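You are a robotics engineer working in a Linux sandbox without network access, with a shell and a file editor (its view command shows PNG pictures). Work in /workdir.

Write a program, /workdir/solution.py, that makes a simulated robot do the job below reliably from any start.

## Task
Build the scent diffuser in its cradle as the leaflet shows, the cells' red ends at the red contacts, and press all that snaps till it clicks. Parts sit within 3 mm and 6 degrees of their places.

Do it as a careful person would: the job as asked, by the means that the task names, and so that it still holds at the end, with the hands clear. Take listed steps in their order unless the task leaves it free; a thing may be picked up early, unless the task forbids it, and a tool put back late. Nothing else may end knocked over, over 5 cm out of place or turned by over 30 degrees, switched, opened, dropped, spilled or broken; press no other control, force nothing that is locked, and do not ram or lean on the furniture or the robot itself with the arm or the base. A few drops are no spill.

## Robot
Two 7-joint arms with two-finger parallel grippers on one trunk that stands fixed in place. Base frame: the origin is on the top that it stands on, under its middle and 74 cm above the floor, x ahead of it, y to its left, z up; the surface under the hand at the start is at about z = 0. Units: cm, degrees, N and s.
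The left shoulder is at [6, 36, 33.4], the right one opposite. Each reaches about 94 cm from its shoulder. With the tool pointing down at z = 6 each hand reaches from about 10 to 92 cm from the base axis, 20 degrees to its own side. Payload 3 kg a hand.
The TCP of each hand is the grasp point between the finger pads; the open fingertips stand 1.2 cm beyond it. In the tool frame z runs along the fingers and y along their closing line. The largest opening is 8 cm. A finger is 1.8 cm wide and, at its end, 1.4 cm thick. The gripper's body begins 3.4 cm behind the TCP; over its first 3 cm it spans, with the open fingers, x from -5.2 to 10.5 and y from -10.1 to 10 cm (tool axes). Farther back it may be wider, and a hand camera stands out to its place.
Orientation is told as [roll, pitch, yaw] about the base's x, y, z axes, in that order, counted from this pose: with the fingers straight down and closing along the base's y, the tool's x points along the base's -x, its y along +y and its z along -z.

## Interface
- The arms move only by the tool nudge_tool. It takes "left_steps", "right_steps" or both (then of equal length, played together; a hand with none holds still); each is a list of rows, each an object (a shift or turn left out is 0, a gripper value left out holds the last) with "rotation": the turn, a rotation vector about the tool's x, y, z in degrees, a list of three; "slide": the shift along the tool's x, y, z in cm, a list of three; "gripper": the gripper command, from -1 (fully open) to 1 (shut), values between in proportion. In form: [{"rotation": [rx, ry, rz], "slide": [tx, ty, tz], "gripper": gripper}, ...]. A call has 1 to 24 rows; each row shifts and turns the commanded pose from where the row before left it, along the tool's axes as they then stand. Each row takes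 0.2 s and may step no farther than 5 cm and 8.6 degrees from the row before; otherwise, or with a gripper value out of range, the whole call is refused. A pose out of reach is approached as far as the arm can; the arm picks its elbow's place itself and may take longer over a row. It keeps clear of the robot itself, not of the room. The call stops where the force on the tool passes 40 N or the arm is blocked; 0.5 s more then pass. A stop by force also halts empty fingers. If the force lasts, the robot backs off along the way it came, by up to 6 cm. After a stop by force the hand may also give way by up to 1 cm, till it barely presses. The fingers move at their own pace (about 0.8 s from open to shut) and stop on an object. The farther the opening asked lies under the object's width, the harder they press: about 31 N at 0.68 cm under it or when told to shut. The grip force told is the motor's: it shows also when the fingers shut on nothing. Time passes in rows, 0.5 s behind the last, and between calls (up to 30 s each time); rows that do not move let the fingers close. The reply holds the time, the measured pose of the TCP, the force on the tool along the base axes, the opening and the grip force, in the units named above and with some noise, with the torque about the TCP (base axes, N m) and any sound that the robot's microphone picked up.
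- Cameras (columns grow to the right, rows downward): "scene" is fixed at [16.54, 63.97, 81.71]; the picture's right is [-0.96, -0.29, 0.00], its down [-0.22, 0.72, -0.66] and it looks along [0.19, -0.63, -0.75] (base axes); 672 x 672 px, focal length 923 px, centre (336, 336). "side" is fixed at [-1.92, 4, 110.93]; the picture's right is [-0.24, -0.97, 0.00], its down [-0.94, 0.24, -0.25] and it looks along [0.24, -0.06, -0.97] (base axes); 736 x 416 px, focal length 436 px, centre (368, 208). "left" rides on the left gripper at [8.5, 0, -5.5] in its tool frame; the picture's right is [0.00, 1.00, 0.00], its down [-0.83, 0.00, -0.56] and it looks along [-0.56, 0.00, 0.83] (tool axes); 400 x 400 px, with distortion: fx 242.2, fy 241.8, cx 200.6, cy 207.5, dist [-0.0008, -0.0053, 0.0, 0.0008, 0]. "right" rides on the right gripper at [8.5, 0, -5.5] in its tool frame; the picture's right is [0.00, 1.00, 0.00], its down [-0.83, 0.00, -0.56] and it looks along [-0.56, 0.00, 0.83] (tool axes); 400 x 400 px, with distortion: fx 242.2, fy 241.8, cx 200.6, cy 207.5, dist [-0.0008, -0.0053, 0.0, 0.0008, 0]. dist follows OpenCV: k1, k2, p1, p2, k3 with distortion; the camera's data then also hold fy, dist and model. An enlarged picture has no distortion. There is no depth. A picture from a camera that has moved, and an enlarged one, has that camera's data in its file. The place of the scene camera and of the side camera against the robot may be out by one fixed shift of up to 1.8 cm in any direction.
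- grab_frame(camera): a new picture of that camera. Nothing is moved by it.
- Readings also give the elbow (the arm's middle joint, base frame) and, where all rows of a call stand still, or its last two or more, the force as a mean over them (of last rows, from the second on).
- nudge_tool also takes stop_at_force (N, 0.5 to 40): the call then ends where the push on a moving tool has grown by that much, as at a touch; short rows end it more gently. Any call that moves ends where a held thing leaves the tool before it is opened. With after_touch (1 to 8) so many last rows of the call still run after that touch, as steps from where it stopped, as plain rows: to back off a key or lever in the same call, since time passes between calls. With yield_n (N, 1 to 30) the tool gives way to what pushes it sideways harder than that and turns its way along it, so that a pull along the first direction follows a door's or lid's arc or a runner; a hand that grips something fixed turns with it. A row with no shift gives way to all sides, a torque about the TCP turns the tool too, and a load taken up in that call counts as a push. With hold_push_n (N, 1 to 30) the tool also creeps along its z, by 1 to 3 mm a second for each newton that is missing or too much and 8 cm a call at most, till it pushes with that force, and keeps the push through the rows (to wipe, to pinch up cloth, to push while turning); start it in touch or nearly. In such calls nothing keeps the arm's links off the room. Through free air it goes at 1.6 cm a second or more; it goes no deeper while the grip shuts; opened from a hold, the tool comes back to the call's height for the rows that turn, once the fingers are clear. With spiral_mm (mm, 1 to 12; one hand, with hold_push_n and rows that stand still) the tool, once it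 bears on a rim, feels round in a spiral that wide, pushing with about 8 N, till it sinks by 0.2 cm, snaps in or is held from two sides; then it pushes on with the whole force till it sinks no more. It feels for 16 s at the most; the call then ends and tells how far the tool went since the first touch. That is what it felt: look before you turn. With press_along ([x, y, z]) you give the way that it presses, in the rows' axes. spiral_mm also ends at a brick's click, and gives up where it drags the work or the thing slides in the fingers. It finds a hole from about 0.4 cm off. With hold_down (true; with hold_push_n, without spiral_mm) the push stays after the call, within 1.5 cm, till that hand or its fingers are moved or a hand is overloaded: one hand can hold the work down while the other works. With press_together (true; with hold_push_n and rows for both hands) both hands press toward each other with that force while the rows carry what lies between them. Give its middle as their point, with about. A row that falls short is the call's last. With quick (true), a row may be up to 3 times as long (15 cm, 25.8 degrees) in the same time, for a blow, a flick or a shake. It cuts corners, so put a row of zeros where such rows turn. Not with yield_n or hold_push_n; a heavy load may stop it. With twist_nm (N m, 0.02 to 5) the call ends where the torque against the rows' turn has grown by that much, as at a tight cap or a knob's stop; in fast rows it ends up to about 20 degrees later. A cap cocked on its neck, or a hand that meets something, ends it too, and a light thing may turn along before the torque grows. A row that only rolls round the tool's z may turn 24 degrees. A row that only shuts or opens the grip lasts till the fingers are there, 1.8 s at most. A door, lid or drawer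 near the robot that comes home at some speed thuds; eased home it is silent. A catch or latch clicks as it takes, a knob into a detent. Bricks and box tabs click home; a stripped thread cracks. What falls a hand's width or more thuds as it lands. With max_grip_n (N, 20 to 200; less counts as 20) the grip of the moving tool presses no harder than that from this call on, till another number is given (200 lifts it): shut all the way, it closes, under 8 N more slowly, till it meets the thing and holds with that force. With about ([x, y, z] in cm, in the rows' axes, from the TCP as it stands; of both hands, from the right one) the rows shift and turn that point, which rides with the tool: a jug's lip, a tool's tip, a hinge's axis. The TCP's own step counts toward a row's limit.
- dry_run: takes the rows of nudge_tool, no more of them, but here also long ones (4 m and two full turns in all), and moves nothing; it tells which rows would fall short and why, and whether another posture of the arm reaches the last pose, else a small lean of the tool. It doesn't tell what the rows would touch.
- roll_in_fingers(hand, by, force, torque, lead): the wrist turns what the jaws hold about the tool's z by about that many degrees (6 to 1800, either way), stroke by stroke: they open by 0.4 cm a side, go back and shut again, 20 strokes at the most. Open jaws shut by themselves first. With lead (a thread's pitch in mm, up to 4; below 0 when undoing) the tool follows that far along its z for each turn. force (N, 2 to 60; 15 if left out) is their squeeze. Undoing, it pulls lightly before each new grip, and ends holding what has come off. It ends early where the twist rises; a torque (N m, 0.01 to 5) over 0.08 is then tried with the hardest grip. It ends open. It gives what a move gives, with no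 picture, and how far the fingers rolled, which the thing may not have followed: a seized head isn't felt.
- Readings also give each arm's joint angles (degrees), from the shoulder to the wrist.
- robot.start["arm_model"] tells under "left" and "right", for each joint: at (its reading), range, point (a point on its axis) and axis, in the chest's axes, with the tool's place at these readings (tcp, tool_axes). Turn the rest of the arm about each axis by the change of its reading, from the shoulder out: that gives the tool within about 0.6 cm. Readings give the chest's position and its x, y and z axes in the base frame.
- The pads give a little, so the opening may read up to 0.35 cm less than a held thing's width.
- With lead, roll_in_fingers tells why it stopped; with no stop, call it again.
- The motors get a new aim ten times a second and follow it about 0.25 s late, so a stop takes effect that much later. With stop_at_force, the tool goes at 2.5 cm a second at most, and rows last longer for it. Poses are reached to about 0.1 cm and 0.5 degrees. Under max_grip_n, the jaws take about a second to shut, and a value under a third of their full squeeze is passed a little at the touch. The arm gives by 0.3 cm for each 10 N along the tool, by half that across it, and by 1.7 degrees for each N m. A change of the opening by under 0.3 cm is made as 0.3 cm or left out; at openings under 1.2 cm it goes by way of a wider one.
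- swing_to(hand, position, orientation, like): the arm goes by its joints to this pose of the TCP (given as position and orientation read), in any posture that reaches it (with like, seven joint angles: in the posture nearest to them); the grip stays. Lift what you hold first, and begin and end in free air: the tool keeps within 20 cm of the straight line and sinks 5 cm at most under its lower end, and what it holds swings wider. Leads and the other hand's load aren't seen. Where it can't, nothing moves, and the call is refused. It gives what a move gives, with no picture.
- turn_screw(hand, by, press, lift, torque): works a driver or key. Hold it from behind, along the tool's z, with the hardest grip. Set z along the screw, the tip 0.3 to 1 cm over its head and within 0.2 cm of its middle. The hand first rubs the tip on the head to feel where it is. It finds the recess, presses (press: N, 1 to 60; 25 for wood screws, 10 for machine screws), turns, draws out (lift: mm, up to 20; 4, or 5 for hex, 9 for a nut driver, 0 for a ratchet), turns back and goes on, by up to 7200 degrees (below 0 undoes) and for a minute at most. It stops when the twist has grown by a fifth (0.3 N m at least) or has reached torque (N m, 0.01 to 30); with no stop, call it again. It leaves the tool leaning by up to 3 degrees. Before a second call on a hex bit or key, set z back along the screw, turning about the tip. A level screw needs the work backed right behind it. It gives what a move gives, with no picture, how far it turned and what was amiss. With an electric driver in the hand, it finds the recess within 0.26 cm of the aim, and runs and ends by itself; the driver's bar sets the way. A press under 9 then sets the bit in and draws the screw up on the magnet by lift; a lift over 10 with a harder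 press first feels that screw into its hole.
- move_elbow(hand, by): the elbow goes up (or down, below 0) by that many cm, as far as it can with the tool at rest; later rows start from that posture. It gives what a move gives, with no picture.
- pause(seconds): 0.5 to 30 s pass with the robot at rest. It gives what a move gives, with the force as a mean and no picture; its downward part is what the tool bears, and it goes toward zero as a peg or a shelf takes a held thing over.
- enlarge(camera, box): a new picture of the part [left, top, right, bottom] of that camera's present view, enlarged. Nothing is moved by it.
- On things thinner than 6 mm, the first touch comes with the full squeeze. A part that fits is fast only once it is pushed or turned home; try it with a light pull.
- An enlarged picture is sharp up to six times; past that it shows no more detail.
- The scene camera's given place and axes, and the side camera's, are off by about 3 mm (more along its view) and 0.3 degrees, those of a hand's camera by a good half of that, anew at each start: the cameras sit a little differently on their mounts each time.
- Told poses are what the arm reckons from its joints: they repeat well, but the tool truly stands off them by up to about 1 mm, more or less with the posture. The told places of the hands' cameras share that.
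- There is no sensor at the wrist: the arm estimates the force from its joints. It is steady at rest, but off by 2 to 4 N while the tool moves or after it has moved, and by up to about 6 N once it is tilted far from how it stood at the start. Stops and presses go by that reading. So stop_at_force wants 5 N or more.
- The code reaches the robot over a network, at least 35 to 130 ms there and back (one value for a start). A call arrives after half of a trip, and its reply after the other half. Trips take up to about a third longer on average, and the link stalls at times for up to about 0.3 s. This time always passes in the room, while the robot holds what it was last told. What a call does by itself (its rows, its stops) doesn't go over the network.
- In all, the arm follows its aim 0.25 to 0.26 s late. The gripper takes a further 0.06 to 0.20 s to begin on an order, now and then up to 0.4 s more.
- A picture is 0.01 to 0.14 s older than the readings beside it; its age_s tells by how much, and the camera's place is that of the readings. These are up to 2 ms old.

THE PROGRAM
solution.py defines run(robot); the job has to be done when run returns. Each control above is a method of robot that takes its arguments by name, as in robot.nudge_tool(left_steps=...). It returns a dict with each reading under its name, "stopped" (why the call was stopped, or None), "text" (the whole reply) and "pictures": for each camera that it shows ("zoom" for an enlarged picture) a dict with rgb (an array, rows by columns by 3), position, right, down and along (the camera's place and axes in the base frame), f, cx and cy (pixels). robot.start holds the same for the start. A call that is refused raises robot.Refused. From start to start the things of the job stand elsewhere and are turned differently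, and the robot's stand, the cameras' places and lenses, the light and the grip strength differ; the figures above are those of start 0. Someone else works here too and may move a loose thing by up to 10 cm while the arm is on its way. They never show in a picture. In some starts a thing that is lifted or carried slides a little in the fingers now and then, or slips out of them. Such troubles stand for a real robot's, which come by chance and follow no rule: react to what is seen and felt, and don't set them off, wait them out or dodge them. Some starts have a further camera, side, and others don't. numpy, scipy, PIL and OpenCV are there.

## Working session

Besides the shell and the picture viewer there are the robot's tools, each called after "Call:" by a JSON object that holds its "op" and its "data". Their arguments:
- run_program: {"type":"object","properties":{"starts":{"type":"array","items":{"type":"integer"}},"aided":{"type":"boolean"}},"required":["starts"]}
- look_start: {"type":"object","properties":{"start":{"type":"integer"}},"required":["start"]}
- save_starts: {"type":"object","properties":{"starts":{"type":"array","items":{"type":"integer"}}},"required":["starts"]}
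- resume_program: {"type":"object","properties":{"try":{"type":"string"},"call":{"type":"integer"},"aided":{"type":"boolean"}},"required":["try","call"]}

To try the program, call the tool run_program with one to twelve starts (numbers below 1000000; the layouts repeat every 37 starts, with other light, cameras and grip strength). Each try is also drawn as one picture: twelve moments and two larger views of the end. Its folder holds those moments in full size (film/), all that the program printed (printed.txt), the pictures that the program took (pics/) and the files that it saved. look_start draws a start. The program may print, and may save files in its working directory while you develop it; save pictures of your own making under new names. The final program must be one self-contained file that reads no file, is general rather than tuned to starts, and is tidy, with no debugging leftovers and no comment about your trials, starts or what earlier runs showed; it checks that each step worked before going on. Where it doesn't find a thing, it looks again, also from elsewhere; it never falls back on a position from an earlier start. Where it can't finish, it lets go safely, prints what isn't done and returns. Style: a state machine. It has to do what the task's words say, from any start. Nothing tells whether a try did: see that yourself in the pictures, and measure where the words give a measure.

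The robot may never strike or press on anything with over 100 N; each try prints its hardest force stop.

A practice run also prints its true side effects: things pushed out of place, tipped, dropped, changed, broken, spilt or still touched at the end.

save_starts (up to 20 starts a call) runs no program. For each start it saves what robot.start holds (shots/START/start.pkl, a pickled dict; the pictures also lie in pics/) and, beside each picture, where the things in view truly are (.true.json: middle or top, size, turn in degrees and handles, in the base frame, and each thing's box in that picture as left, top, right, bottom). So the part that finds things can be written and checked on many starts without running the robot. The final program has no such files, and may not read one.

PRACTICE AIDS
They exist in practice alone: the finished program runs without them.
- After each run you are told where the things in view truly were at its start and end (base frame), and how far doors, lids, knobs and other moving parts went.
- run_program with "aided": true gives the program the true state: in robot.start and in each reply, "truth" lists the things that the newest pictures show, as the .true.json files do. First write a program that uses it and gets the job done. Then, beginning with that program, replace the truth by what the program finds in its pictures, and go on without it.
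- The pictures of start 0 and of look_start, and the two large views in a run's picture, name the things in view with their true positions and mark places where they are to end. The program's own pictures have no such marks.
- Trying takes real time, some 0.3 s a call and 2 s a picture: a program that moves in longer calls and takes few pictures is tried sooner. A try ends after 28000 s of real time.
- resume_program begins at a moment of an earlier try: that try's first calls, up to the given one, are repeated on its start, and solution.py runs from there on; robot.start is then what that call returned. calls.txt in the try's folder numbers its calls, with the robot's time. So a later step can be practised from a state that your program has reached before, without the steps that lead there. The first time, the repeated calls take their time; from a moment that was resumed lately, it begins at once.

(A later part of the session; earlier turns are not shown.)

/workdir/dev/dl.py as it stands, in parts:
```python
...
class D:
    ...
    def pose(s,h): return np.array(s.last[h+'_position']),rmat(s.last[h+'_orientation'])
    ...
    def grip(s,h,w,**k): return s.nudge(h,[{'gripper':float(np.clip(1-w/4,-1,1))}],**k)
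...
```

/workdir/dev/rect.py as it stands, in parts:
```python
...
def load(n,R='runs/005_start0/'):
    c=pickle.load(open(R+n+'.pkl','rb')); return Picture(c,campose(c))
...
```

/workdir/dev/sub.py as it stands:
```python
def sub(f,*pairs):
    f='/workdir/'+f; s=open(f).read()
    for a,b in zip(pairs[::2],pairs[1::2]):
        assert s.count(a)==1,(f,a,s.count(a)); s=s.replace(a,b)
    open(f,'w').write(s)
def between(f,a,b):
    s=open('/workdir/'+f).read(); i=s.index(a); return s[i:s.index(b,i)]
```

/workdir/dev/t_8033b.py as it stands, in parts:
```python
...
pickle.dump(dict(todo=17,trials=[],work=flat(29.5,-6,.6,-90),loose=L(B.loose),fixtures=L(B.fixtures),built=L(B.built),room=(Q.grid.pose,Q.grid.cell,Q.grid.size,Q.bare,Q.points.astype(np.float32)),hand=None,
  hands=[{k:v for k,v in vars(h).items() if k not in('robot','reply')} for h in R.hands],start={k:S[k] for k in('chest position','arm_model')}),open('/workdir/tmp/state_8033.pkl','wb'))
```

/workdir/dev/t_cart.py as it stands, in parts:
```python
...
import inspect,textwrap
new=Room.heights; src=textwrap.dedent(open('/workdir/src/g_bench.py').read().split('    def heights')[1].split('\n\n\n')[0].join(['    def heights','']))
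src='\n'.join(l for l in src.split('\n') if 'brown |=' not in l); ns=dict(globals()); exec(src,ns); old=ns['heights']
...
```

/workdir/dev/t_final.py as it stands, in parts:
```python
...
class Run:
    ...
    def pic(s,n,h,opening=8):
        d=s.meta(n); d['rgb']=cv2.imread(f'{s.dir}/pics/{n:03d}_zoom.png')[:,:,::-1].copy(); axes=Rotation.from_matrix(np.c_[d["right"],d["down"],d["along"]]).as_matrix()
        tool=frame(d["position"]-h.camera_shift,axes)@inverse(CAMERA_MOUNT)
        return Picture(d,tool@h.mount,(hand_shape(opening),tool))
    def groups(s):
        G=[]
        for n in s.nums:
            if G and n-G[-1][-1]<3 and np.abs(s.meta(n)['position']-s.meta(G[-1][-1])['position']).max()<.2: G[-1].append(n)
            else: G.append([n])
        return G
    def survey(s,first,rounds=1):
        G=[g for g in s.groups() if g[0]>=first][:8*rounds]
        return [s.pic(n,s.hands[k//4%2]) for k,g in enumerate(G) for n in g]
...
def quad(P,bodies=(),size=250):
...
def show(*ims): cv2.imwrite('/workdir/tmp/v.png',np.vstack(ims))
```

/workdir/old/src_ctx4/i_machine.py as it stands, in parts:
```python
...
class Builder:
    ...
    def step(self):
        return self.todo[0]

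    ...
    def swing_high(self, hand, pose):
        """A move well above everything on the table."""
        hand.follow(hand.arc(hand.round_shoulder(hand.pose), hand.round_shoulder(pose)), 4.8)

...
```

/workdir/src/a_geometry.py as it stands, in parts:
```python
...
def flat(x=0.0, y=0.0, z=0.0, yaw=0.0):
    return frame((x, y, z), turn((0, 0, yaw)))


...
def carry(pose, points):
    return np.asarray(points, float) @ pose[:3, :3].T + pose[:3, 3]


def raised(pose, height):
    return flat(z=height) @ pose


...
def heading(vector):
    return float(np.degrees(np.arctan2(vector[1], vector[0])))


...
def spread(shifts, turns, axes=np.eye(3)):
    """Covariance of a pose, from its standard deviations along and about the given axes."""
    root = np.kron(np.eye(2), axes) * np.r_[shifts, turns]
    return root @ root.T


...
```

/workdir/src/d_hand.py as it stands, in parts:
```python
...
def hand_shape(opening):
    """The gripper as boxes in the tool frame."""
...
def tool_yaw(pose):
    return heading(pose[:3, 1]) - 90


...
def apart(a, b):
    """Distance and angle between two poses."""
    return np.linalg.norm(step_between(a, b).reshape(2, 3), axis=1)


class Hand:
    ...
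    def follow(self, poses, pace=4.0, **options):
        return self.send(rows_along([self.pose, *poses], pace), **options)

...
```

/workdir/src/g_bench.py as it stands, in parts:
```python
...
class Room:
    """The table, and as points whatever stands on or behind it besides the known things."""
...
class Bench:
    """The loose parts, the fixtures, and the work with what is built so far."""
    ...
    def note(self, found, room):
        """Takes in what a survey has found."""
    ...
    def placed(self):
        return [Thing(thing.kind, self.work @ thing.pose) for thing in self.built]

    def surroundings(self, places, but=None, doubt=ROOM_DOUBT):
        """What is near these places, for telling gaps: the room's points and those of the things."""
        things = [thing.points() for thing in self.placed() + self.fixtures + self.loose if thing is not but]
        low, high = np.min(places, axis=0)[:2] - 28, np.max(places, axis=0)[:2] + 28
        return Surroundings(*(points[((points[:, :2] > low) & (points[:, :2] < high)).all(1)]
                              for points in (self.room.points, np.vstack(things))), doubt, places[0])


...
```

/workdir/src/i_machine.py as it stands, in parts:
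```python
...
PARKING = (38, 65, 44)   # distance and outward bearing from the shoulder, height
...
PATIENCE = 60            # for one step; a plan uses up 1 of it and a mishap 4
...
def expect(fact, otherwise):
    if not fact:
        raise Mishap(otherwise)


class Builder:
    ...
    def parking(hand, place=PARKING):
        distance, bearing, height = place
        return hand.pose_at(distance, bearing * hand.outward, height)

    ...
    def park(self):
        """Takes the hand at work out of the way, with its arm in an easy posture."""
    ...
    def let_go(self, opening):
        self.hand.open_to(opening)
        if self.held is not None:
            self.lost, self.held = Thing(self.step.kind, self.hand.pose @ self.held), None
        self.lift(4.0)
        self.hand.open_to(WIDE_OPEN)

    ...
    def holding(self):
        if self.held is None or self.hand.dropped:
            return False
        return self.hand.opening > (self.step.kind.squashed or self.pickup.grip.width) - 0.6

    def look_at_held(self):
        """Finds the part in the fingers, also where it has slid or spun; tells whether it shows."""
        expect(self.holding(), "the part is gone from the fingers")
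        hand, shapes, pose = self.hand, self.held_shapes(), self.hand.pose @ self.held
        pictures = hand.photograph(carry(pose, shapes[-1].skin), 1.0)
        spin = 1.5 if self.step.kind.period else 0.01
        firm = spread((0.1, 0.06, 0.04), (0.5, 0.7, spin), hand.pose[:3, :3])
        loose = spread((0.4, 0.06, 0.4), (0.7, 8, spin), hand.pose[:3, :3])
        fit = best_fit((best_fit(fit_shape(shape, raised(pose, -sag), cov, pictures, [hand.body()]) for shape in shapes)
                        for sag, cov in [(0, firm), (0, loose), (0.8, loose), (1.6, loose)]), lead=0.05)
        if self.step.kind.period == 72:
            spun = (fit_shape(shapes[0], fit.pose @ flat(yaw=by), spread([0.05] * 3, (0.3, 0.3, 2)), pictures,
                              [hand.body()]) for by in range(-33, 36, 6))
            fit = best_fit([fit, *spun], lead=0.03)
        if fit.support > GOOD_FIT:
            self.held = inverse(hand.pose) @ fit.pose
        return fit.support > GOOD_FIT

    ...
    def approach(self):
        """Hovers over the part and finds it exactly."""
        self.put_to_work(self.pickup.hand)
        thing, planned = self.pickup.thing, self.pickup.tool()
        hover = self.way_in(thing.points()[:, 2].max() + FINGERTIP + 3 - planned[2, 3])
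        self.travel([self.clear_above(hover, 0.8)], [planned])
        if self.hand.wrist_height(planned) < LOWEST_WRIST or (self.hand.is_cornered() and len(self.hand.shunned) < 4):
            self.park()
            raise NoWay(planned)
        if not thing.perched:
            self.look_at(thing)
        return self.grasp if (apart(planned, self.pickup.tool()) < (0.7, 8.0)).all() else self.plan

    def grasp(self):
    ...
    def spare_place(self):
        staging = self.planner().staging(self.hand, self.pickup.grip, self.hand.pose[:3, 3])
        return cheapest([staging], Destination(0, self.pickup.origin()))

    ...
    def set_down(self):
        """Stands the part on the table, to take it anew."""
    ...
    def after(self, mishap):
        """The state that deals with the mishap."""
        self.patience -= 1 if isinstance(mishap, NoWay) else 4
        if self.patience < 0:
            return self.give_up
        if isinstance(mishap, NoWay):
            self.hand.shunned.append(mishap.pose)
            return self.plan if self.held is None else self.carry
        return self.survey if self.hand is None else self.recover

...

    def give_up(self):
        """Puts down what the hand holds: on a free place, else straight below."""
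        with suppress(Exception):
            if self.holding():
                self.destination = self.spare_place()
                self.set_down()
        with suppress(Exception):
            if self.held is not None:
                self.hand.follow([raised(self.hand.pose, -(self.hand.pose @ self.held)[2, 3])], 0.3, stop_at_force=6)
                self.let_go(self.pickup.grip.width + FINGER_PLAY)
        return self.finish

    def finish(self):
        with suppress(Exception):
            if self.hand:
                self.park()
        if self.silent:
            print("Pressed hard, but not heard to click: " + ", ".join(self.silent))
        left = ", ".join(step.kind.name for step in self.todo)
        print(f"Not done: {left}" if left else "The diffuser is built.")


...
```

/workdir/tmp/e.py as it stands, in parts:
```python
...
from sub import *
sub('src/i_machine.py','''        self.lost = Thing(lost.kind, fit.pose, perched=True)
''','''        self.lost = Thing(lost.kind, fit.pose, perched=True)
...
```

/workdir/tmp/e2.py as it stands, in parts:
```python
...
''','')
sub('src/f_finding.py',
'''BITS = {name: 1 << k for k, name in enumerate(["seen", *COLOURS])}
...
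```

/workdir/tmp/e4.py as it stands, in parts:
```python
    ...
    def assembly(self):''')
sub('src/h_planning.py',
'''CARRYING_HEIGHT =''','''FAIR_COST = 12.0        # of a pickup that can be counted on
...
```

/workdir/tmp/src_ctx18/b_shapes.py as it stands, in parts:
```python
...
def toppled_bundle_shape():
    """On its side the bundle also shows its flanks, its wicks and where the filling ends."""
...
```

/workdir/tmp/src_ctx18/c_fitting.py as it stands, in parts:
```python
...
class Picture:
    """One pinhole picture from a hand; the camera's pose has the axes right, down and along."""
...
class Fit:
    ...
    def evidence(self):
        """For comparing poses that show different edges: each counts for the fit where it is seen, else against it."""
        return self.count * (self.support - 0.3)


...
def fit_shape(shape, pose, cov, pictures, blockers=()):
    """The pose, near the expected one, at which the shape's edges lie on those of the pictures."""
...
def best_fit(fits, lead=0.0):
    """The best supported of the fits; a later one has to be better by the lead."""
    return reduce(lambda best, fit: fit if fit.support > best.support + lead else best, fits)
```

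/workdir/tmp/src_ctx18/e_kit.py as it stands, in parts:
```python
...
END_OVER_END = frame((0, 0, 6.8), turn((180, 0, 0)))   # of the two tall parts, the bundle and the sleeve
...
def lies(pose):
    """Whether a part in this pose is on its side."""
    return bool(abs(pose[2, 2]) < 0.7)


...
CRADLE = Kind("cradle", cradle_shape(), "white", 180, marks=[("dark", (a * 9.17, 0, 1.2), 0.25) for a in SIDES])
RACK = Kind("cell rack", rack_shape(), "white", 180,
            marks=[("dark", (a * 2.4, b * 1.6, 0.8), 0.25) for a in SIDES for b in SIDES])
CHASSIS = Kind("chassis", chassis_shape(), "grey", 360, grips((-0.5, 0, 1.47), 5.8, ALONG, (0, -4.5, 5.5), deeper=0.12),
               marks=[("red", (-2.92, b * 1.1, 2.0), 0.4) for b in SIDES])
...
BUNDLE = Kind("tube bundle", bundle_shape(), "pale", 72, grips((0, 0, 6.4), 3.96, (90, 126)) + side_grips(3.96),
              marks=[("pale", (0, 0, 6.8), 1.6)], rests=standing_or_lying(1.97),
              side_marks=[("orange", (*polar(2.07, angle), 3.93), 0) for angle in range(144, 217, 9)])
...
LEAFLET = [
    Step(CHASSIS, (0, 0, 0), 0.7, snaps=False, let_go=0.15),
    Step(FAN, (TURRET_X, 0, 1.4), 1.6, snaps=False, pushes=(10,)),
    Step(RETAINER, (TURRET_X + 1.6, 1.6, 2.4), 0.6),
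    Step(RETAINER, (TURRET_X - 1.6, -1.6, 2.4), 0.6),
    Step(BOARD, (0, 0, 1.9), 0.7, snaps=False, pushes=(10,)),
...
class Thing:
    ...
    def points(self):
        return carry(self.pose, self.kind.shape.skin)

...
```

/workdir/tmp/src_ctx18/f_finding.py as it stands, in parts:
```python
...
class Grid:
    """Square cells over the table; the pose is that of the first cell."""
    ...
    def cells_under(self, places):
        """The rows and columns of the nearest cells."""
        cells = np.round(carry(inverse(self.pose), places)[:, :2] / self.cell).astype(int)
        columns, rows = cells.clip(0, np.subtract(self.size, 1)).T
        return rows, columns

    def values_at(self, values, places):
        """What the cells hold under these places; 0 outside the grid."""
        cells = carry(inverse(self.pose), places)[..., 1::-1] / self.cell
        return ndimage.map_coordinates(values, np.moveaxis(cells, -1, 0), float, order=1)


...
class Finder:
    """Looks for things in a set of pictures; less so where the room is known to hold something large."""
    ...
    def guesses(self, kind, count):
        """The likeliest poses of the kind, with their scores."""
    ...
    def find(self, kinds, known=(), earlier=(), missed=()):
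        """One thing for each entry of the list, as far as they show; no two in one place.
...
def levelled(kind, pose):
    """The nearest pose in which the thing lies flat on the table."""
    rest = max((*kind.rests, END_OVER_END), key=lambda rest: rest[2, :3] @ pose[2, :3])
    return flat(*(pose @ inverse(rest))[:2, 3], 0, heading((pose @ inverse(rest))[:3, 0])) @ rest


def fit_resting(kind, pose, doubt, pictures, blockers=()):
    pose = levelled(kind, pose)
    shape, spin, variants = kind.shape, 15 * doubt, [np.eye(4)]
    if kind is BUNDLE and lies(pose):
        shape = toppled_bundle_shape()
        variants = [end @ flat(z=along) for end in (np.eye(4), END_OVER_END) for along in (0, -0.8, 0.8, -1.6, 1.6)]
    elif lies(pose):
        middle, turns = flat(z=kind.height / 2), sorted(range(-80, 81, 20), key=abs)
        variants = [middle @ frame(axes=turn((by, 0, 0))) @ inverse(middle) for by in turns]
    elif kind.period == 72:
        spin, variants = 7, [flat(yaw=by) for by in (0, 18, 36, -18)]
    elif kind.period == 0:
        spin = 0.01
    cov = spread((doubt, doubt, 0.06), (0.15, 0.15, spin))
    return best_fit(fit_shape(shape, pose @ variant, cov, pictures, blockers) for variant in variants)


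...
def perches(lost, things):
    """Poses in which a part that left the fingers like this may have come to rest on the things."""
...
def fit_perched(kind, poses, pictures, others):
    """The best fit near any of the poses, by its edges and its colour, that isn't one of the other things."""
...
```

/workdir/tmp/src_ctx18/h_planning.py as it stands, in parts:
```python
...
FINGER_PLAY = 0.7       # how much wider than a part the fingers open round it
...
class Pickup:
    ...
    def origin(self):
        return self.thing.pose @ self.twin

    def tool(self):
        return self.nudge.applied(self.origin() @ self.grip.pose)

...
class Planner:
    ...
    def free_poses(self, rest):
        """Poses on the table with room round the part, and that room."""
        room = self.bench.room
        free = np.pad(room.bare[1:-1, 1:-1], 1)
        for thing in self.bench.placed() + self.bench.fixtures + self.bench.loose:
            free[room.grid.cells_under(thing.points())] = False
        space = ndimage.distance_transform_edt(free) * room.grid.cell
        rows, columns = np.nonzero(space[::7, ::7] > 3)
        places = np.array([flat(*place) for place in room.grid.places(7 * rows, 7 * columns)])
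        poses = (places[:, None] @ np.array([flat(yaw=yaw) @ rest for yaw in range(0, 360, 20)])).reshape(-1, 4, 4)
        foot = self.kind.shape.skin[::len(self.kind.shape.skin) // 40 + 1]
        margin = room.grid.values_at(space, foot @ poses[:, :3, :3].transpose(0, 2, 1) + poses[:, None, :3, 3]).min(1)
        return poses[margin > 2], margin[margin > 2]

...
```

View /workdir/tmp/v.png

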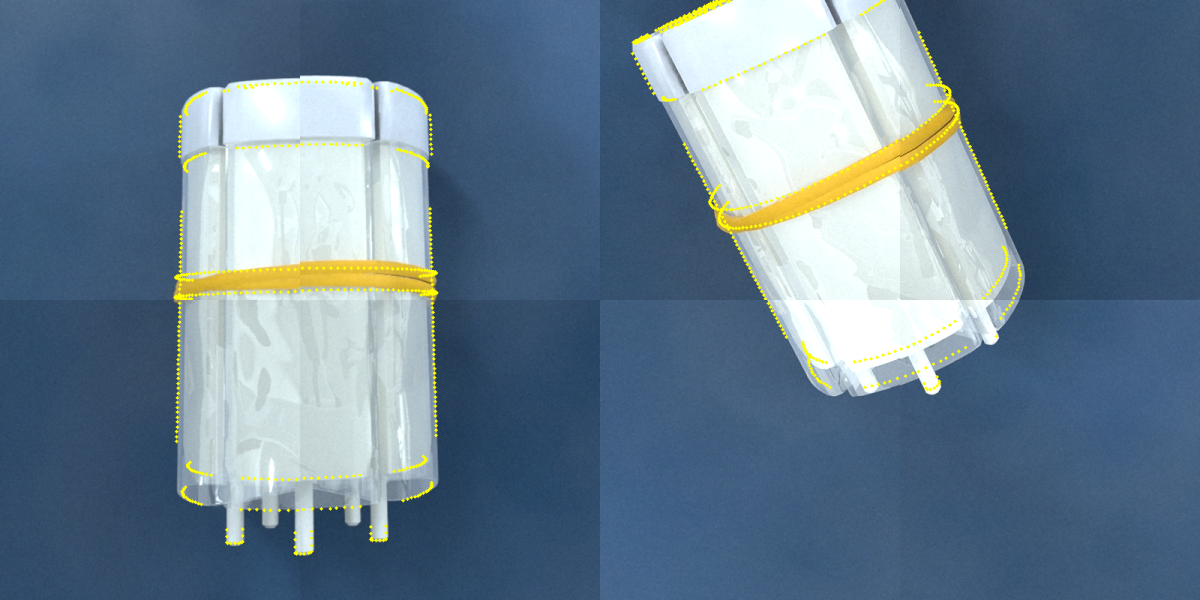

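```bash
cd /workdir/dev; cat > t_10030.py <<'E'
from t_final import *
R=Run('096_start10030'); G={g[0]:g for g in R.groups()}
for g in list(G.values())[:52]:
    t=R.pic(g[0],R.hands[1]).hand[1]
    if t[2,3]<36 or g[0]<20 or abs(t[1,3]-7)<1: print(g[0],len(g),t[:3,3].round(1),round(tool_yaw(t)),t[:3,2].round(2))
E
python t_10030.py; sed -n 140,172p ../src/e_kit.py; sed -n 60,175p ../src/c_fitting.py; ls ../runs | grep -c .; ls ../runs/*/f*bundle_approach*.pkl | wc -l
```

```text
1 2 [56.5 -2.1 27.8] 0 [ 0.  0. -1.]
5 2 [ 19.3 -75.8  31.9] 0 [-0.  0. -1.]
13 4 [30.4  6.8 48. ] -50 [-0.17  0.21 -0.96]
18 4 [42.7 26.1 47.9] -15 [-0.27  0.07 -0.96]
67 4 [ 25.6 -16.4   7. ] -148 [-0.11 -0.07 -0.99]
85 4 [ 25.6 -16.4   3.3] -148 [-0.12 -0.07 -0.99]
96 4 [ 44.  -10.1   4. ] 0 [ 0.14 -0.01 -0.99]
121 2 [ 48.5 -10.    7.2] 0 [-0.5  -0.   -0.87]
137 4 [ 48.5 -10.2   3.8] 0 [-0.5   0.01 -0.87]
156 4 [30.5  6.8 47.9] -50 [-0.18  0.21 -0.96]
260 4 [ 47.9 -28.6  12.5] 60 [-0.  0. -1.]
267 4 [ 48.  -28.3  10.6] 0 [-0. -0. -1.]
277 4 [ 48.  -28.4  18.5] -240 [-0.01 -0.   -1.  ]
290 4 [30.3  6.8 47.8] -50 [-0.17  0.21 -0.96]
    Step(VENT_CAP, (TURRET_X, 0, 11.83), 0.7),
]
CRADLE_FLOOR, COVER_TOP = 0.6, 2.9

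# The sleeve's ends look alike, but the vent cap snaps into only one: the cap is tried lightly on the standing sleeve.
TRIAL = Step(VENT_CAP, (0, 0, 6.1), 0.7)
PLUG_LENGTH = 0.6     # from the cap on the sleeve's rim down to its seat
CATCH_HEIGHT = 0.11   # how far above its seat it rests on the catch


@dataclass(eq=False)
class Thing:
    kind: Kind
    pose: np.ndarray
    rating: float = 1.0
    perched: bool = False   # it has fallen onto other things

    def points(self):
        return carry(self.pose, self.kind.shape.skin)

    def middle(self):
        return carry(self.pose, self.kind.height / 2 * UP)

    def upright(self):
        return self.pose[2, 2] > 0.9

    def is_near(self, seat):
        steps = np.array([step_between(seat, pose) for pose in self.pose @ self.kind.twins])
        return bool((np.linalg.norm(steps.reshape(-1, 2, 3), axis=2) < (1.0, 12)).all(1).any())

    def body(self):
        return self.kind.shape, self.pose
        miss = (self.offsets[:, :, None] - moved) / width
        return self.strengths[:, :, None] * np.exp(-0.5 * np.minimum(miss * miss, 50))


def visible_edges(shape, pose, eye, blockers):
    local_eye = carry(inverse(pose), eye)
    points, tangents = shape.edges(local_eye)
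    index = np.flatnonzero(~shape.hides(points, local_eye))
    index = index[~hidden_by(blockers, carry(pose, points[index]), eye, 0.02)]
    return carry(pose, points[index]), tangents[index] @ pose[:3, :3].T, index


def edges_across(picture, pixels, normals, reach, keep=6):
    """The strongest edges within reach pixels along each normal: their offsets, and strengths from 0 to 1."""
    along = np.arange(-reach - 2, reach + 3)
    lines = pixels[:, None] + normals[:, None] * along[:, None]
    sideways = normals[:, None, ::-1] * (1, -1)
    profile = sum(picture.sample(lines + k * sideways) for k in (-4, -2, 0, 2, 4)) / 5
    profile = np.sqrt(profile + 8) * 16
    slope = np.linalg.norm(profile[:, 2:] - profile[:, :-2], axis=2) / 2
    slope *= picture.shows(lines[:, 1:-1], 1)
    before, here, after = slope[:, :-2], slope[:, 1:-1], slope[:, 2:]
    floor = 1.2 + 2.0 * np.percentile(here, 35)
    strength = np.where((here > before) & (here >= after), here ** 3 / (here ** 3 + floor ** 3), 0)
    strength *= 0.75 + 0.25 * here / (here + 6 * floor)
    offset = along[2:-2] + 0.5 * (before - after) / np.minimum(before - 2 * here + after, -1e-6)
    best = np.argsort(-strength, axis=1)[:, :keep]
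    return np.take_along_axis(offset, best, 1), np.take_along_axis(strength, best, 1)


def crossings(shape, pose, pictures, blockers, reach):
    found, seen = [], {}
    for picture in pictures:
        key = tuple(np.round(picture.eye, 1))
        if key not in seen:
            seen[key] = visible_edges(shape, pose, picture.eye, blockers)
        points, tangents, index = seen[key]
        pixels, depth = picture.project(points)
        run = (picture.project(points + 0.01 * tangents)[0] - pixels) * (depth / picture.f / 0.01)[:, None]
        use = picture.shows(pixels, 4) & (np.linalg.norm(run, axis=1) > 0.25) & (depth > 2)
        if not use.any():
            continue
        points, pixels, pixel = points[use], pixels[use], depth[use] / picture.f
        normals = unit(run[use])[:, ::-1] * (1, -1)
        offsets, strengths = edges_across(picture, pixels, normals, int(np.clip(reach / np.median(pixel), 4, 70)))
        inward = -((pixels - picture.centre) * normals).sum(1) / picture.f
        push = np.c_[normals, inward] @ picture.pose[:3, :3].T
        levers = np.c_[push, np.radians(np.cross(points - pose[:3, 3], push))]
        found.append((offsets * pixel[:, None], strengths, levers, pixel, index[use]))
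    if sum(len(item[0]) for item in found) < 8:
        return None
    offsets, strengths, levers, pixel, index = (np.concatenate(column) for column in zip(*found))
    return Crossings(offsets.astype(np.float32), strengths.astype(np.float32), levers, pixel, index)


def settle(cross, step, pull, prior, blurs):
    """Robust least squares on the step; pull is the way back to the expected pose, prior its information."""
    rows = np.arange(len(cross.pixel))
    information = prior
    for blur in blurs:
        agreement = cross.agreement(step[None], blur)[:, :, 0]
        best = agreement.argmax(1)
        weight = agreement[rows, best] / (np.maximum(blur, 1.1 * cross.pixel) ** 2) * min(1.0, 120 / len(rows))
        weighted = cross.levers.T * weight
        information = prior + weighted @ cross.levers
        step = np.linalg.solve(information, weighted @ cross.offsets[rows, best] + prior @ pull)
    return step, information


def search(cross, cov, sway):
    """The step within the covariance that lays most edges on the picture's edges."""
    thin = slice(None, None, max(1, len(cross.pixel) // 220))
    some = Crossings(*(column[thin] for column in vars(cross).values()))
    root = np.linalg.cholesky(cov)
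    dice = np.random.default_rng(0)
    tries = dice.normal(size=(900, 6)) * 1.2
    tries[0] = 0
    scale = 1.0
    while True:
        scale *= 0.45
        blur = 0.6 * scale * sway
        score = some.agreement(tries @ root.T, blur).max(1).mean(0) - 0.003 * (tries ** 2).sum(1)
        best = tries[np.argsort(-score)[:12]]
        if blur < 1.5 * np.median(some.pixel):
            return best[0] @ root.T
        tries = np.vstack([best, np.repeat(best, 35, axis=0) + dice.normal(size=(420, 6)) * scale])


def fit_shape(shape, pose, cov, pictures, blockers=()):
    """The pose, near the expected one, at which the shape's edges lie on those of the pictures."""
    probe = crossings(shape, pose, pictures, blockers, 0.0)
    if probe is None:
        return Fit(pose, cov)
    sway = float(np.sqrt(np.einsum("ij,jk,ik->i", probe.levers, cov, probe.levers).mean()))
    found, prior = pose, np.linalg.inv(cov)
    for share in (1.0, 0.4):
        cross = crossings(shape, found, pictures, blockers, 3.2 * share * sway)
        if cross is None:
            return Fit(pose, cov)
        found = shifted(found, search(cross, share ** 2 * cov, share * sway))
    for width in (2.5, 1.5):
        cross = crossings(shape, found, pictures, blockers, 0.08)
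        if cross is None:
            return Fit(pose, cov)
        blurs = np.median(cross.pixel) * np.linspace(width, 1.1, 6)
        step, information = settle(cross, np.zeros(6), step_between(found, pose), prior, blurs)
        found = shifted(found, step)
    support = cross.agreement(step[None], 1.5 * np.median(cross.pixel)).max(1).mean()
    return Fit(found, np.linalg.inv(information), float(support), len(cross.pixel))


def best_fit(fits, lead=0.0):
    """The best supported of the fits; a later one has to be better by the lead."""
    return reduce(lambda best, fit: fit if fit.support > best.support + lead else best, fits)


311
135
```

```bash
cd /workdir/dev; cat > t_10030.py <<'E'
from t_final import *
R=Run('096_start10030'); G={g[0]:g for g in R.groups()}
grid=Grid(flat(-10,-105),(95,195),.25); kinds=[s.kind for s in LEAFLET]; b=Bench()
F=Finder(R.survey(13),grid); found=F.find(kinds+[CRADLE,RACK]); b.note(found,Room(F,found,R.hands))
print([(t.kind.name[-7:],t.pose[:2,3].round().tolist(),round(t.rating,2)) for t in found])
L=lambda ts:[(t.kind.name,t.pose) for t in ts]; S=pickle.load(open('/workdir/shots/10030/start.pkl','rb'))
def dump(name):
    Q=b.room
    pickle.dump(dict(todo=17,trials=[],work=b.work,loose=L(b.loose),fixtures=L(b.fixtures),built=L(b.built),room=(Q.grid.pose,Q.grid.cell,Q.grid.size,Q.bare,Q.points.astype(np.float32)),hand=None,
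  hands=[{k:v for k,v in vars(h).items() if k not in('robot','reply')} for h in R.hands],start={k:S[k] for k in('chest position','arm_model')}),open(f'/workdir/tmp/{name}.pkl','wb'))
dump('state_10030')
b.loose=[t for t in b.loose if t.kind is not CHASSIS]
F=Finder(R.survey(156,2),grid,b.first_room); known=b.placed()+b.fixtures; found=F.find(kinds,known,b.loose,[]); b.note(found,Room(F,known+found,R.hands)); dump('state_10030b')
print([(t.kind.name[-7:],t.pose[:2,3].round().tolist(),round(t.rating,2)) for t in found])
print([(round(s,2),p[:2,3],round(heading(p[:3,0]))) for s,p in F.guesses(CHASSIS,3)])
others=b.placed()+b.fixtures+[t for t in b.loose if t.kind is not CHASSIS]
rows=[]
for h in R.hands:
    P=[R.pic(n,h) for k in (260,267,277) for n in G[k]]
    poses=list(perches(Thing(CHASSIS,flat(48,-28.5,6,4)),others)); fit=fit_perched(CHASSIS,poses,P,others)
    print(h.side,len(poses),round(fit.support,2),fit.pose[:3,3],heading(fit.pose[:3,0]),fit.pose[:3,2])
    rows.append(np.hstack([quad(P[k:k+4],[(CHASSIS.shape,fit.pose)],220) for k in (0,4,8)]))
show(*rows)
E
cat > t_lying.py <<'E'
from t_final import *
out=[]
for f in sorted(glob.glob('/workdir/runs/*/f*bundle_approach*.pkl')):
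    D=pickle.load(open(f,'rb'))
    if lies(D[0]): print(f[14:],round(D[3],2),np.dot(D[0][:3,2],D[2][:3,2]).round(),D[2][:3,3],D[2][:3,2]); out.append(f)
pickle.dump(out,open('/workdir/tmp/lying.pkl','wb'))
E
(OMP_NUM_THREADS=1 python t_10030.py > ../tmp/o1.txt 2>&1 &) ; python t_lying.py; nproc; cat t_plan.py
```

```text
036_start77/f001_bundle_approach_at.pkl 0.3 1.0 [ 34.96 -82.84   1.97] [-0.25 -0.97  0.  ]
036_start77/f002_bundle_approach_at.pkl 0.05 1.0 [  -4.48 -104.2     1.93] [-0.22  0.98  0.  ]
037_start77/f001_bundle_approach_at.pkl 0.26 1.0 [ 34.48 -84.52   2.07] [-0.25 -0.97  0.  ]
038_start77/f001_bundle_approach_at.pkl 0.41 1.0 [ 33.25 -89.43   1.99] [ 0.25  0.97 -0.  ]
038_start77/f002_bundle_approach_at.pkl 0.56 1.0 [ 33.23 -89.36   1.97] [ 0.25  0.97 -0.  ]
038_start77/f004_bundle_approach_at.pkl 0.5 1.0 [ 33.89 -77.55   1.99] [-0.51  0.86 -0.  ]
038_start77/f005_bundle_approach_at.pkl 0.49 1.0 [ 33.88 -77.56   2.  ] [-0.51  0.86 -0.  ]
038_start77/f008_bundle_approach_at.pkl 0.49 1.0 [ 37.85 -83.39   1.98] [0.18 0.98 0.  ]
039_start95/f103_bundle_approach_at.pkl 0.4 1.0 [39.15 -9.43  1.98] [ 0.12 -0.99  0.  ]
043_start97/f270_bundle_approach_at.pkl 0.42 1.0 [ 33.32 -16.84   1.95] [-0.91  0.42 -0.  ]
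043_start97/f281_bundle_approach_at.pkl 0.55 1.0 [ 35.93 -21.77   2.07] [ 0.77  0.64 -0.  ]
043_start97/f298_bundle_approach_at.pkl 0.48 1.0 [ 43.47 -19.95   2.06] [ 0.79 -0.61 -0.  ]
045_start123/f097_bundle_approach_at.pkl 0.31 1.0 [45.34 24.94  2.05] [-0.68  0.74  0.  ]
045_start123/f099_bundle_approach_at.pkl 0.4 1.0 [45.32 24.85  1.88] [-0.7   0.72 -0.  ]
045_start123/f100_bundle_approach_at.pkl 0.27 1.0 [47.34 28.42  1.97] [-0.15 -0.99  0.  ]
046_start112/f095_bundle_approach_at.pkl 0.27 1.0 [36.47 49.13  1.98] [-0.  1.  0.]
046_start112/f096_bundle_approach_at.pkl 0.38 1.0 [36.47 61.83  2.  ] [ 0. -1.  0.]
046_start112/f097_bundle_approach_at.pkl 0.38 1.0 [36.51 57.5   1.96] [-0.  1.  0.]
046_start112/f098_bundle_approach_at.pkl 0.34 1.0 [36.46 62.64  1.99] [ 0. -1. -0.]
046_start112/f099_bundle_approach_at.pkl 0.3 1.0 [36.53 57.33  1.96] [-0.  1.  0.]
046_start112/f101_bundle_approach_at.pkl 0.33 1.0 [36.53 51.98  1.96] [-0.  1.  0.]
046_start112/f102_bundle_approach_at.pkl 0.29 1.0 [36.53 53.61  2.  ] [-0.  1.  0.]
049_start1004/f101_bundle_approach_at.pkl 0.51 1.0 [ 40.93 -71.27   2.06] [ 0.77 -0.64 -0.  ]
080_start7021/f082_bundle_approach_at.pkl 0.51 1.0 [ 15.58 -31.9    2.08] [0.86 0.51 0.  ]
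2
from t_room import *
import os
LAST={}
for f in sorted(glob.glob('/workdir/runs/*/found0.pkl')):
    s=int(f.split('_start')[1].split('/')[0])
    if os.path.exists(f.replace('found0','survey')) and len(pickle.load(open(f,'rb')))==19: LAST[s%37]=s
def sim(s,make=bench_of):
    b=make(s); at=None; out=[]; t0=time.time(); B=Builder.__new__(Builder); B.bench,B.hands,B.patience=b,HANDS,60
    for n,main in enumerate(LEAFLET):
        txt=''; odd=False; B.todo=LEAFLET[n:]
        for k in range(11):
            due=TRIAL if main.kind is SLEEVE and b.sleeve_needs_trial() else main; w=B.in_the_way(due); txt+='WAY'*bool(w); step,early=B.soon_shut_in() or w or (due,None)
            p=Planner(b,HANDS,step,early).best_pickup(at)
            if early: txt+='EARLY-'+step.kind.name.split()[-1]+'-'; odd=True
            if p is None: txt+='NONE'+str(b.all_of(step.kind)[0].pose[:2,3].round()); odd=True; b.loose.remove(b.all_of(main.kind)[0]); d=Destination(0,np.eye(4),True); break
            brush=not np.isfinite(tightness(b.surroundings([p.thing.pose[:3,3]],p.thing),p.tool(),p.opening(),.1))
            at=p.hand; b.loose.remove(p.thing); d=Planner(b,HANDS,step,early).destination(p.hand,p.grip,p.thing.pose[:3,3]); lean=angle_between(p.tool()[:3,2],-UP)
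            txt+=('T' if step is TRIAL else '')+f'{p.hand.side[0]}{p.cost:.0f}'+(f'/{lean:.0f}d' if lean>3 else '')+(f'n{p.nudge.aside},{p.nudge.skew},{p.nudge.lift}' if p.nudge.cost() else '')+('BRUSH'+str(p.thing.pose[:2,3].round()))*brush+(f'>{d.cost:.0f}' if d.seat else f'~,')
            odd|=p.cost>6 or brush or d.seat and d.cost>6
            if d.seat and step is TRIAL: b.loose.append(p.thing); b.note_trial(.11*len(b.sleeve_trials)); txt+=','; continue
            if d.seat: break
            b.loose.append(Thing(step.kind,d.pose))
        else: txt+='LOOP'; odd=True; d=Destination(0,np.eye(4),True); b.loose.remove(b.all_of(main.kind)[0])
        b.built.append(Thing(main.kind,flat(*main.seat)@d.pose))
        if odd: out.append(main.kind.name.split()[-1][:4]+':'+txt)
    return f'{s} ({b.work[0,3]:.0f},{b.work[1,3]:.0f}) {time.time()-t0:.0f}s '+' '.join(out)
if __name__=='__main__':
    from multiprocessing import Pool
    cv2.setNumThreads(1); print(len(LAST),[k for k in range(37) if k not in LAST])
    with Pool(2) as P:
        for r in P.imap(sim,[int(a) for a in sys.argv[1:]] or [LAST[k] for k in sorted(LAST)],1): print(r,flush=True)
```

```bash
cd /workdir/dev; cat > t_lying2.py <<'E'
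from t_final import *
def unpack(d):
    return Picture(dict(d,rgb=cv2.imdecode(d['rgb'],1)),d['pose'],(hand_shape(d['opening']),d['tool']))
C=[]
for f in pickle.load(open('/workdir/tmp/lying.pkl','rb')):
    D=pickle.load(open(f,'rb'))
    if D[3]>=.39 and '045' not in f: C.append((f[14:32],D[2],[unpack(d) for d in D[4]]))
R=Run('096_start10021'); G={g[0]:g for g in R.groups()}
pose=[p for n,p in pickle.load(open('/workdir/tmp/state_10021.pkl','rb'))['loose'] if 'bundle' in n][0]
C+=[(str(k),pose,[R.pic(n,R.hands[1]) for n in G[k]]) for k in (1028,1043,1060,1075)]
sh=toppled_bundle_shape()
for name,pose,P in C:
    pose=levelled(BUNDLE,pose); d=.25; out=name
    for tilt in (0,1):
        cov=spread((d,d,.06),(.15,.15,15*d)) if not tilt else spread((.08,d,d),(15*d,1.2,6),pose[:3,:3])
        good=[fit_shape(sh,pose@flat(yaw=a),cov,P,[P[0].hand]) for a in (0,18,36,-18)]
        bad=[fit_shape(sh,pose@END_OVER_END@flat(z=z,yaw=a),cov,P,[P[0].hand]) for a in (0,36) for z in (0,-.8,.8,-1.6,1.6)]
        out+=f" | {np.array([f.support for f in good])} e{max(f.evidence() for f in good):.0f} bad {max(f.support for f in bad):.2f} e{max(f.evidence() for f in bad):.0f}"
    print(out,flush=True)
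E
OMP_NUM_THREADS=1 python t_lying2.py; grep -n "def evidence" -A4 ../src/c_fitting.py; cat ../tmp/o1.txt; cat t_room.py | head -30
```

```text
038_start77/f001_b | [0.41 0.34 0.32 0.34] e70 bad 0.40 e78 | [0.41 0.35 0.32 0.34] e70 bad 0.40 e79
038_start77/f002_b | [0.56 0.52 0.54 0.51] e109 bad 0.38 e32 | [0.57 0.53 0.55 0.54] e113 bad 0.39 e35
038_start77/f004_b | [0.5  0.34 0.33 0.33] e174 bad 0.31 e9 | [0.51 0.42 0.34 0.47] e181 bad 0.33 e21
038_start77/f005_b | [0.49 0.34 0.34 0.34] e168 bad 0.31 e10 | [0.5  0.46 0.34 0.47] e174 bad 0.33 e17
038_start77/f008_b | [0.49 0.48 0.48 0.47] e88 bad 0.38 e30 | [0.5  0.48 0.47 0.49] e92 bad 0.38 e32
039_start95/f103_b | [0.4  0.43 0.48 0.42] e67 bad 0.36 e24 | [0.4  0.43 0.48 0.42] e68 bad 0.34 e16
043_start97/f270_b | [0.42 0.3  0.3  0.31] e100 bad 0.31 e3 | [0.43 0.44 0.31 0.41] e119 bad 0.28 e-11
043_start97/f281_b | [0.55 0.51 0.52 0.51] e116 bad 0.36 e25 | [0.56 0.51 0.53 0.53] e118 bad 0.39 e36
043_start97/f298_b | [0.48 0.46 0.46 0.47] e83 bad 0.36 e24 | [0.48 0.47 0.47 0.47] e83 bad 0.40 e36
049_start1004/f101 | [0.5  0.48 0.48 0.48] e83 bad 0.37 e26 | [0.51 0.48 0.5  0.48] e86 bad 0.39 e31
080_start7021/f082 | [0.5  0.5  0.5  0.49] e84 bad 0.33 e14 | [0.52 0.49 0.5  0.47] e90 bad 0.33 e18
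1028 | [0.35 0.37 0.4  0.36] e40 bad 0.41 e36 | [0.37 0.38 0.42 0.37] e49 bad 0.38 e29
1043 | [0.43 0.44 0.44 0.43] e76 bad 0.35 e18 | [0.44 0.43 0.46 0.34] e83 bad 0.36 e28
1060 | [0.36 0.37 0.41 0.37] e49 bad 0.42 e39 | [0.36 0.39 0.42 0.36] e52 bad 0.42 e39
1075 | [0.37 0.39 0.44 0.43] e70 bad 0.35 e21 | [0.43 0.44 0.45 0.44] e81 bad 0.37 e29
43:    def evidence(self):
44-        """For comparing poses that show different edges: each counts for the fit where it is seen, else against it."""
45-        return self.count * (self.support - 0.3)
46-
47-
from tr import *
import time
from types import SimpleNamespace as NS
KINDS={k.name:k for k in [CRADLE,RACK]+[s.kind for s in LEAFLET]}
def fake(side):
    h=Hand.__new__(Hand); h.side=side; h.outward=1 if side=='left' else -1; h.shoulder=np.array([6,36*h.outward,33.4]); h.roll_middle=-45*h.outward; h.shunned=[]; h.opening=8
    h.pose=h.pose_at(38,65*h.outward,44); return h
HANDS=[fake('left'),fake('right')]
def bench_of(s):
    found=[Thing(KINDS[n],p) for n,p in pickle.load(open((sorted(glob.glob(f'/workdir/runs/*_start{s}/found0.pkl')) or [f'/workdir/tmp/found_{s}.pkl'])[-1],'rb'))]
    F=Finder(sum(survey(s),[]),Grid(flat(-8,-100),(90,180),.25)); b=Bench(); b.room=Room(F,found,HANDS)
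    b.loose=[t for t in found if t.kind not in(CRADLE,RACK)]; b.fixtures=[t for t in found if t.kind is RACK]
    c=[t for t in found if t.kind is CRADLE][0]; b.work=flat(*c.pose[:2,3],.6,wrapped(heading(c.pose[:3,0])+90,180)-90); return b
def plot(b,k=3):
    im=np.zeros((125*k,240*k,3),np.uint8); px=lambda P:(np.c_[(125-P[:,1])*k,(105-P[:,0])*k]).astype(int)
    for u in px(b.room.grid.places(*np.nonzero(b.room.bare))): cv2.circle(im,tuple(u),1,(60,40,30),-1)
    P=b.room.points[np.argsort(b.room.points[:,2])]; C=cv2.applyColorMap(np.clip(P[:,2:]*8,0,255).astype(np.uint8),cv2.COLORMAP_JET)[:,0]
    for u,c in zip(px(P),C): cv2.circle(im,tuple(u),1,c.tolist(),-1)
    for t in b.loose+b.fixtures+b.placed(): cv2.polylines(im,[cv2.convexHull(px(t.points()).astype(np.int32))],True,(255,255,255))
    return im
if __name__=='__main__':
    ims=[]
    for s in STARTS[:9]:
        t0=time.time(); b=bench_of(s); print(s,len(b.room.points),round(heading(b.room.grid.pose[:3,0])),round(heading(b.work[:3,0])+90),f'{time.time()-t0:.1f}s'); ims.append(plot(b)); pickle.dump((b.room.__dict__),open(f'/workdir/tmp/room_{s}.pkl','wb'))
    mont(ims,3,640)
```

```bash
cd /workdir; sleep 20; cat tmp/o1.txt; cat dev/sub.py; sed -n 1,30p src/a_geometry.py; sed -n 30,46p src/c_fitting.py
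```

```text
def sub(f,*pairs):
    f='/workdir/'+f; s=open(f).read()
    for a,b in zip(pairs[::2],pairs[1::2]):
        assert s.count(a)==1,(f,a,s.count(a)); s=s.replace(a,b)
    open(f,'w').write(s)
def between(f,a,b):
    s=open('/workdir/'+f).read(); i=s.index(a); return s[i:s.index(b,i)]
"""Builds the scent diffuser in its cradle, in the order of the leaflet.

The hand cameras survey the table, and each thing is found by its colour and by fitting its edges to the pictures.
A state machine (Builder) then takes each part through plan, approach, grasp, carry, align, insert, press and check.
A part that no grip can take straight to its seat is stood on the table and taken anew. A snap counts as home at its
click; any other part is looked at in its seat. A part that was moved, has slid or has dropped is looked for again,
and one that lies on its side is stood up.
"""

import itertools
from collections import Counter
from contextlib import suppress
from copy import copy
from dataclasses import dataclass, field
from functools import cache, cached_property, reduce

import cv2
import numpy as np
from scipy import ndimage
from scipy.spatial import ConvexHull, KDTree
from scipy.spatial.transform import Rotation

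# ----------------------------------------------------------------------------
# Poses: 4 x 4 matrices, lengths in cm, angles in degrees
# ----------------------------------------------------------------------------

UP = np.array([0.0, 0.0, 1.0])
POINTING_DOWN = np.diag([-1.0, 1.0, -1.0])


    def on_plane(self, pixels, z):
        local = (np.asarray(pixels, float) - self.centre) / self.f
        rays = np.concatenate([local, np.ones_like(local[..., :1])], -1) @ self.pose[:3, :3].T
        return self.eye + rays * ((z - self.eye[2]) / np.minimum(rays[..., 2], -1e-6))[..., None]


@dataclass
class Fit:
    pose: np.ndarray
    cov: np.ndarray
    support: float = 0.0
    count: int = 0

    def evidence(self):
        """For comparing poses that show different edges: each counts for the fit where it is seen, else against it."""
        return self.count * (self.support - 0.3)
```

```bash
cd /workdir/dev; cp -r ../src ../tmp/src_095; python - <<'E'
from sub import *
sub('src/f_finding.py',
'''    pose = levelled(kind, pose)
    shape, spin, variants = kind.shape, 15 * doubt, [np.eye(4)]
    if kind is BUNDLE and lies(pose):
        shape = toppled_bundle_shape()
        variants = [end @ flat(z=along) for end in (np.eye(4), END_OVER_END) for along in (0, -0.8, 0.8, -1.6, 1.6)]
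    elif lies(pose):
''','''    pose, spin, variants = levelled(kind, pose), 15 * doubt, [np.eye(4)]
    if kind is BUNDLE and lies(pose):
        return fit_toppled_bundle(pose, doubt, pictures, blockers)
    if lies(pose):
''',
'''    return best_fit(fit_shape(shape, pose @ variant, cov, pictures, blockers) for variant in variants)
''','''    return best_fit(fit_shape(kind.shape, pose @ variant, cov, pictures, blockers) for variant in variants)


def fit_toppled_bundle(pose, doubt, pictures, blockers):
    """It lies on one tube or on two, which is the same to the fingers; the other way round, if that shows clearly."""
    shape, cov = toppled_bundle_shape(), spread((0.08, doubt, doubt), (15 * doubt, 1.2, 6), pose[:3, :3])
    variants = [flat(z=along, yaw=roll) for along in (0, -0.8, 0.8, -1.6, 1.6) for roll in (0, 36)]
    same, other = (max((fit_shape(shape, way @ variant, cov, pictures, blockers) for variant in variants),
                       key=Fit.evidence) for way in (pose, pose @ END_OVER_END))
    fit = other if other.evidence() > same.evidence() + 10 else same
    fit.pose = fit.pose @ flat(yaw=heading(-fit.pose[2]))
    return fit
''')
sub('src/i_machine.py',
'''            fit = best_fit([fit, *spun], lead=0.03)
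''','''            best = best_fit([fit, *spun], lead=0.03)
            fit = replace(best, pose=fit.pose) if lies(self.pickup.origin()) else best   # any spin does to stand it up
''',
'''        return self.grasp if (apart(planned, self.pickup.tool()) < (0.7, 8.0)).all() else self.plan
''','''        if (apart(planned, self.pickup.tool()) < (0.7, 8.0)).all():
            return self.grasp
        if self.patience < PATIENCE * 2 / 3:   # the looks from different sides don't agree
            self.hand.shunned.append(raised(planned, 1))
        return self.plan
''',
'''            self.hand.shunned.append(mishap.pose)
''','''            to_planned_grip = np.eye(4) if self.held is None else self.held @ self.pickup.grip.pose
            self.hand.shunned.append(mishap.pose @ to_planned_grip)
''',
between('src/i_machine.py','    def give_up(self):','    def finish(self):'),
'''    def lower_anywhere(self):
        """Swings round from the parking place to where the table is most free, and lowers the part till it stands."""
        hand, grid, space = self.hand, self.bench.room.grid, self.bench.free_space()
        places = np.array([self.parking(hand, (distance, bearing, PARKING[2]))
                           for distance in (38, 34, 42, 30) for bearing in range(-50, 66, 5)])
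        self.park()
        went = hand.swing_high(places[grid.values_at(space, (places @ self.held)[:, :3, 3]).argmax()])
        expect(went, "the hand was stopped on its way")
        height = carry(hand.pose @ self.held, self.step.kind.shape.skin)[:, 2].min()
        hand.follow([raised(hand.pose, -height)], 0.3, stop_at_force=8)
        self.let_go(self.pickup.grip.width + FINGER_PLAY)

    def give_up(self):
        """Puts down what the hand holds."""
        with suppress(Exception):
            if self.holding():
                self.destination = self.spare_place()
                self.set_down()
        with suppress(Exception):
            if self.holding():
                self.lower_anywhere()
        return self.finish

''')
sub('src/a_geometry.py','import dataclass, field','import dataclass, field, replace')
sub('src/h_planning.py',
'''        room = self.bench.room
        free = np.pad(room.bare[1:-1, 1:-1], 1)
        for thing in self.bench.placed() + self.bench.fixtures + self.bench.loose:
            free[room.grid.cells_under(thing.points())] = False
        space = ndimage.distance_transform_edt(free) * room.grid.cell
''','''        room, space = self.bench.room, self.bench.free_space()
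''')
sub('src/g_bench.py','''    def surroundings(self,''','''    def free_space(self):
        """For each cell of the room's grid, how far it is from any thing and from the table's edge."""
        free = np.pad(self.room.bare[1:-1, 1:-1], 1)
        for thing in self.placed() + self.fixtures + self.loose:
            free[self.room.grid.cells_under(thing.points())] = False
        return ndimage.distance_transform_edt(free) * self.room.grid.cell

    def surroundings(self,''')
E
grep -n "def heading" -A3 ../src/a_geometry.py; cat ../tmp/o1.txt
```

```text
71:def heading(vector):
72-    return float(np.degrees(np.arctan2(vector[1], vector[0])))
73-
74-
```

View /workdir/tmp/v.png

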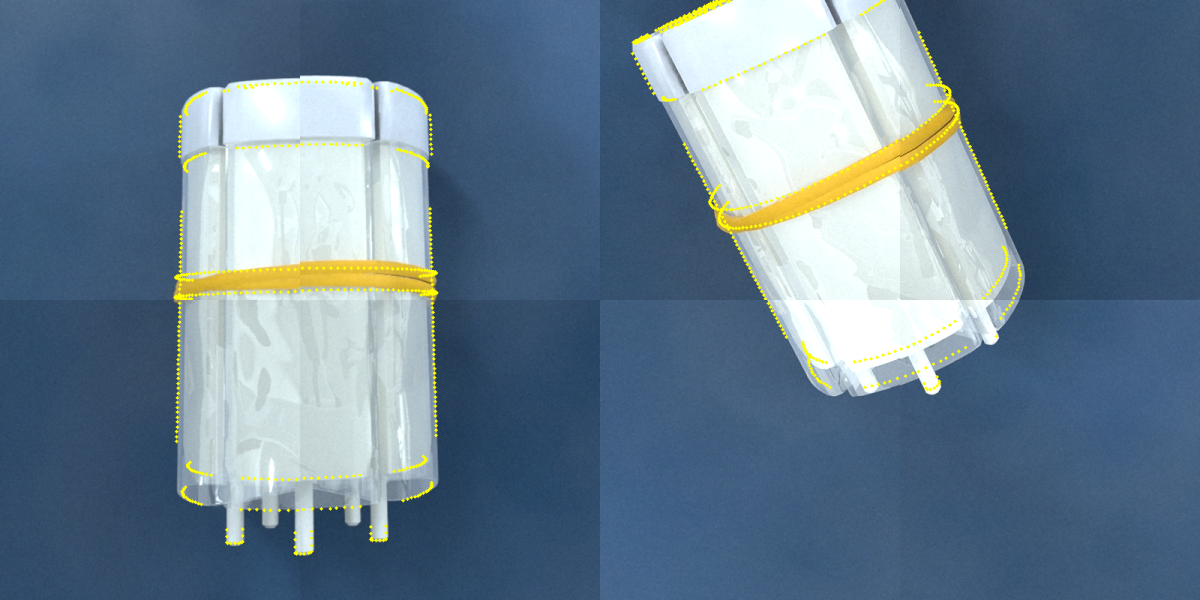

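```bash
cd /workdir; for i in $(seq 100); do pgrep -f t_10030.py >/dev/null || break; sleep 3; done; cat tmp/o1.txt
```

```text
[('etainer', [33.0, -11.0], 0.55), ('y hatch', [17.0, -50.0], 0.51), ('key cap', [52.0, -54.0], 0.5), ('etainer', [38.0, -51.0], 0.48), ('key cap', [29.0, -31.0], 0.47), ('ent cap', [45.0, -64.0], 0.46), ('cradle', [30.0, -46.0], 0.44), ('ed knob', [52.0, -47.0], 0.42), ('fan', [38.0, -30.0], 0.39), (' sleeve', [25.0, -86.0], 0.39), ('cover', [16.0, -68.0], 0.38), ('cell', [38.0, -39.0], 0.36), ('cell', [48.0, -37.0], 0.35), ('ter pad', [44.0, -47.0], 0.34), ('ll rack', [49.0, -31.0], 0.33), ('t board', [46.0, -24.0], 0.26), (' bundle', [44.0, -81.0], 0.25), ('chassis', [21.0, -19.0], 0.23), ('ret cup', [58.0, -79.0], 0.22)]
[('etainer', [38.0, -51.0], 0.54), ('etainer', [33.0, -11.0], 0.51), ('ent cap', [45.0, -64.0], 0.49), ('key cap', [52.0, -54.0], 0.48), ('key cap', [29.0, -30.0], 0.45), ('y hatch', [17.0, -50.0], 0.41), ('ed knob', [52.0, -47.0], 0.39), ('cell', [48.0, -37.0], 0.38), ('cell', [38.0, -39.0], 0.37), ('fan', [38.0, -30.0], 0.34), (' sleeve', [25.0, -85.0], 0.31), ('ter pad', [44.0, -47.0], 0.3), ('cover', [16.0, -68.0], 0.29), ('t board', [46.0, -24.0], 0.2), (' bundle', [44.0, -81.0], 0.19), ('ret cup', [58.0, -79.0], 0.19)]
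[(0.18, array([ 49.5, -29. ]), 4), (0.16, array([ 43.5 , -29.75]), 180), (0.1, array([ 2. , 59.5]), 108)]
left 4204 0.49 [ 49.03 -29.     1.39] 4.123322406076716 [0.   0.37 0.93]
right 4204 0.52 [ 49.01 -29.07   1.39] 3.9400108163859153 [0.   0.37 0.93]
```

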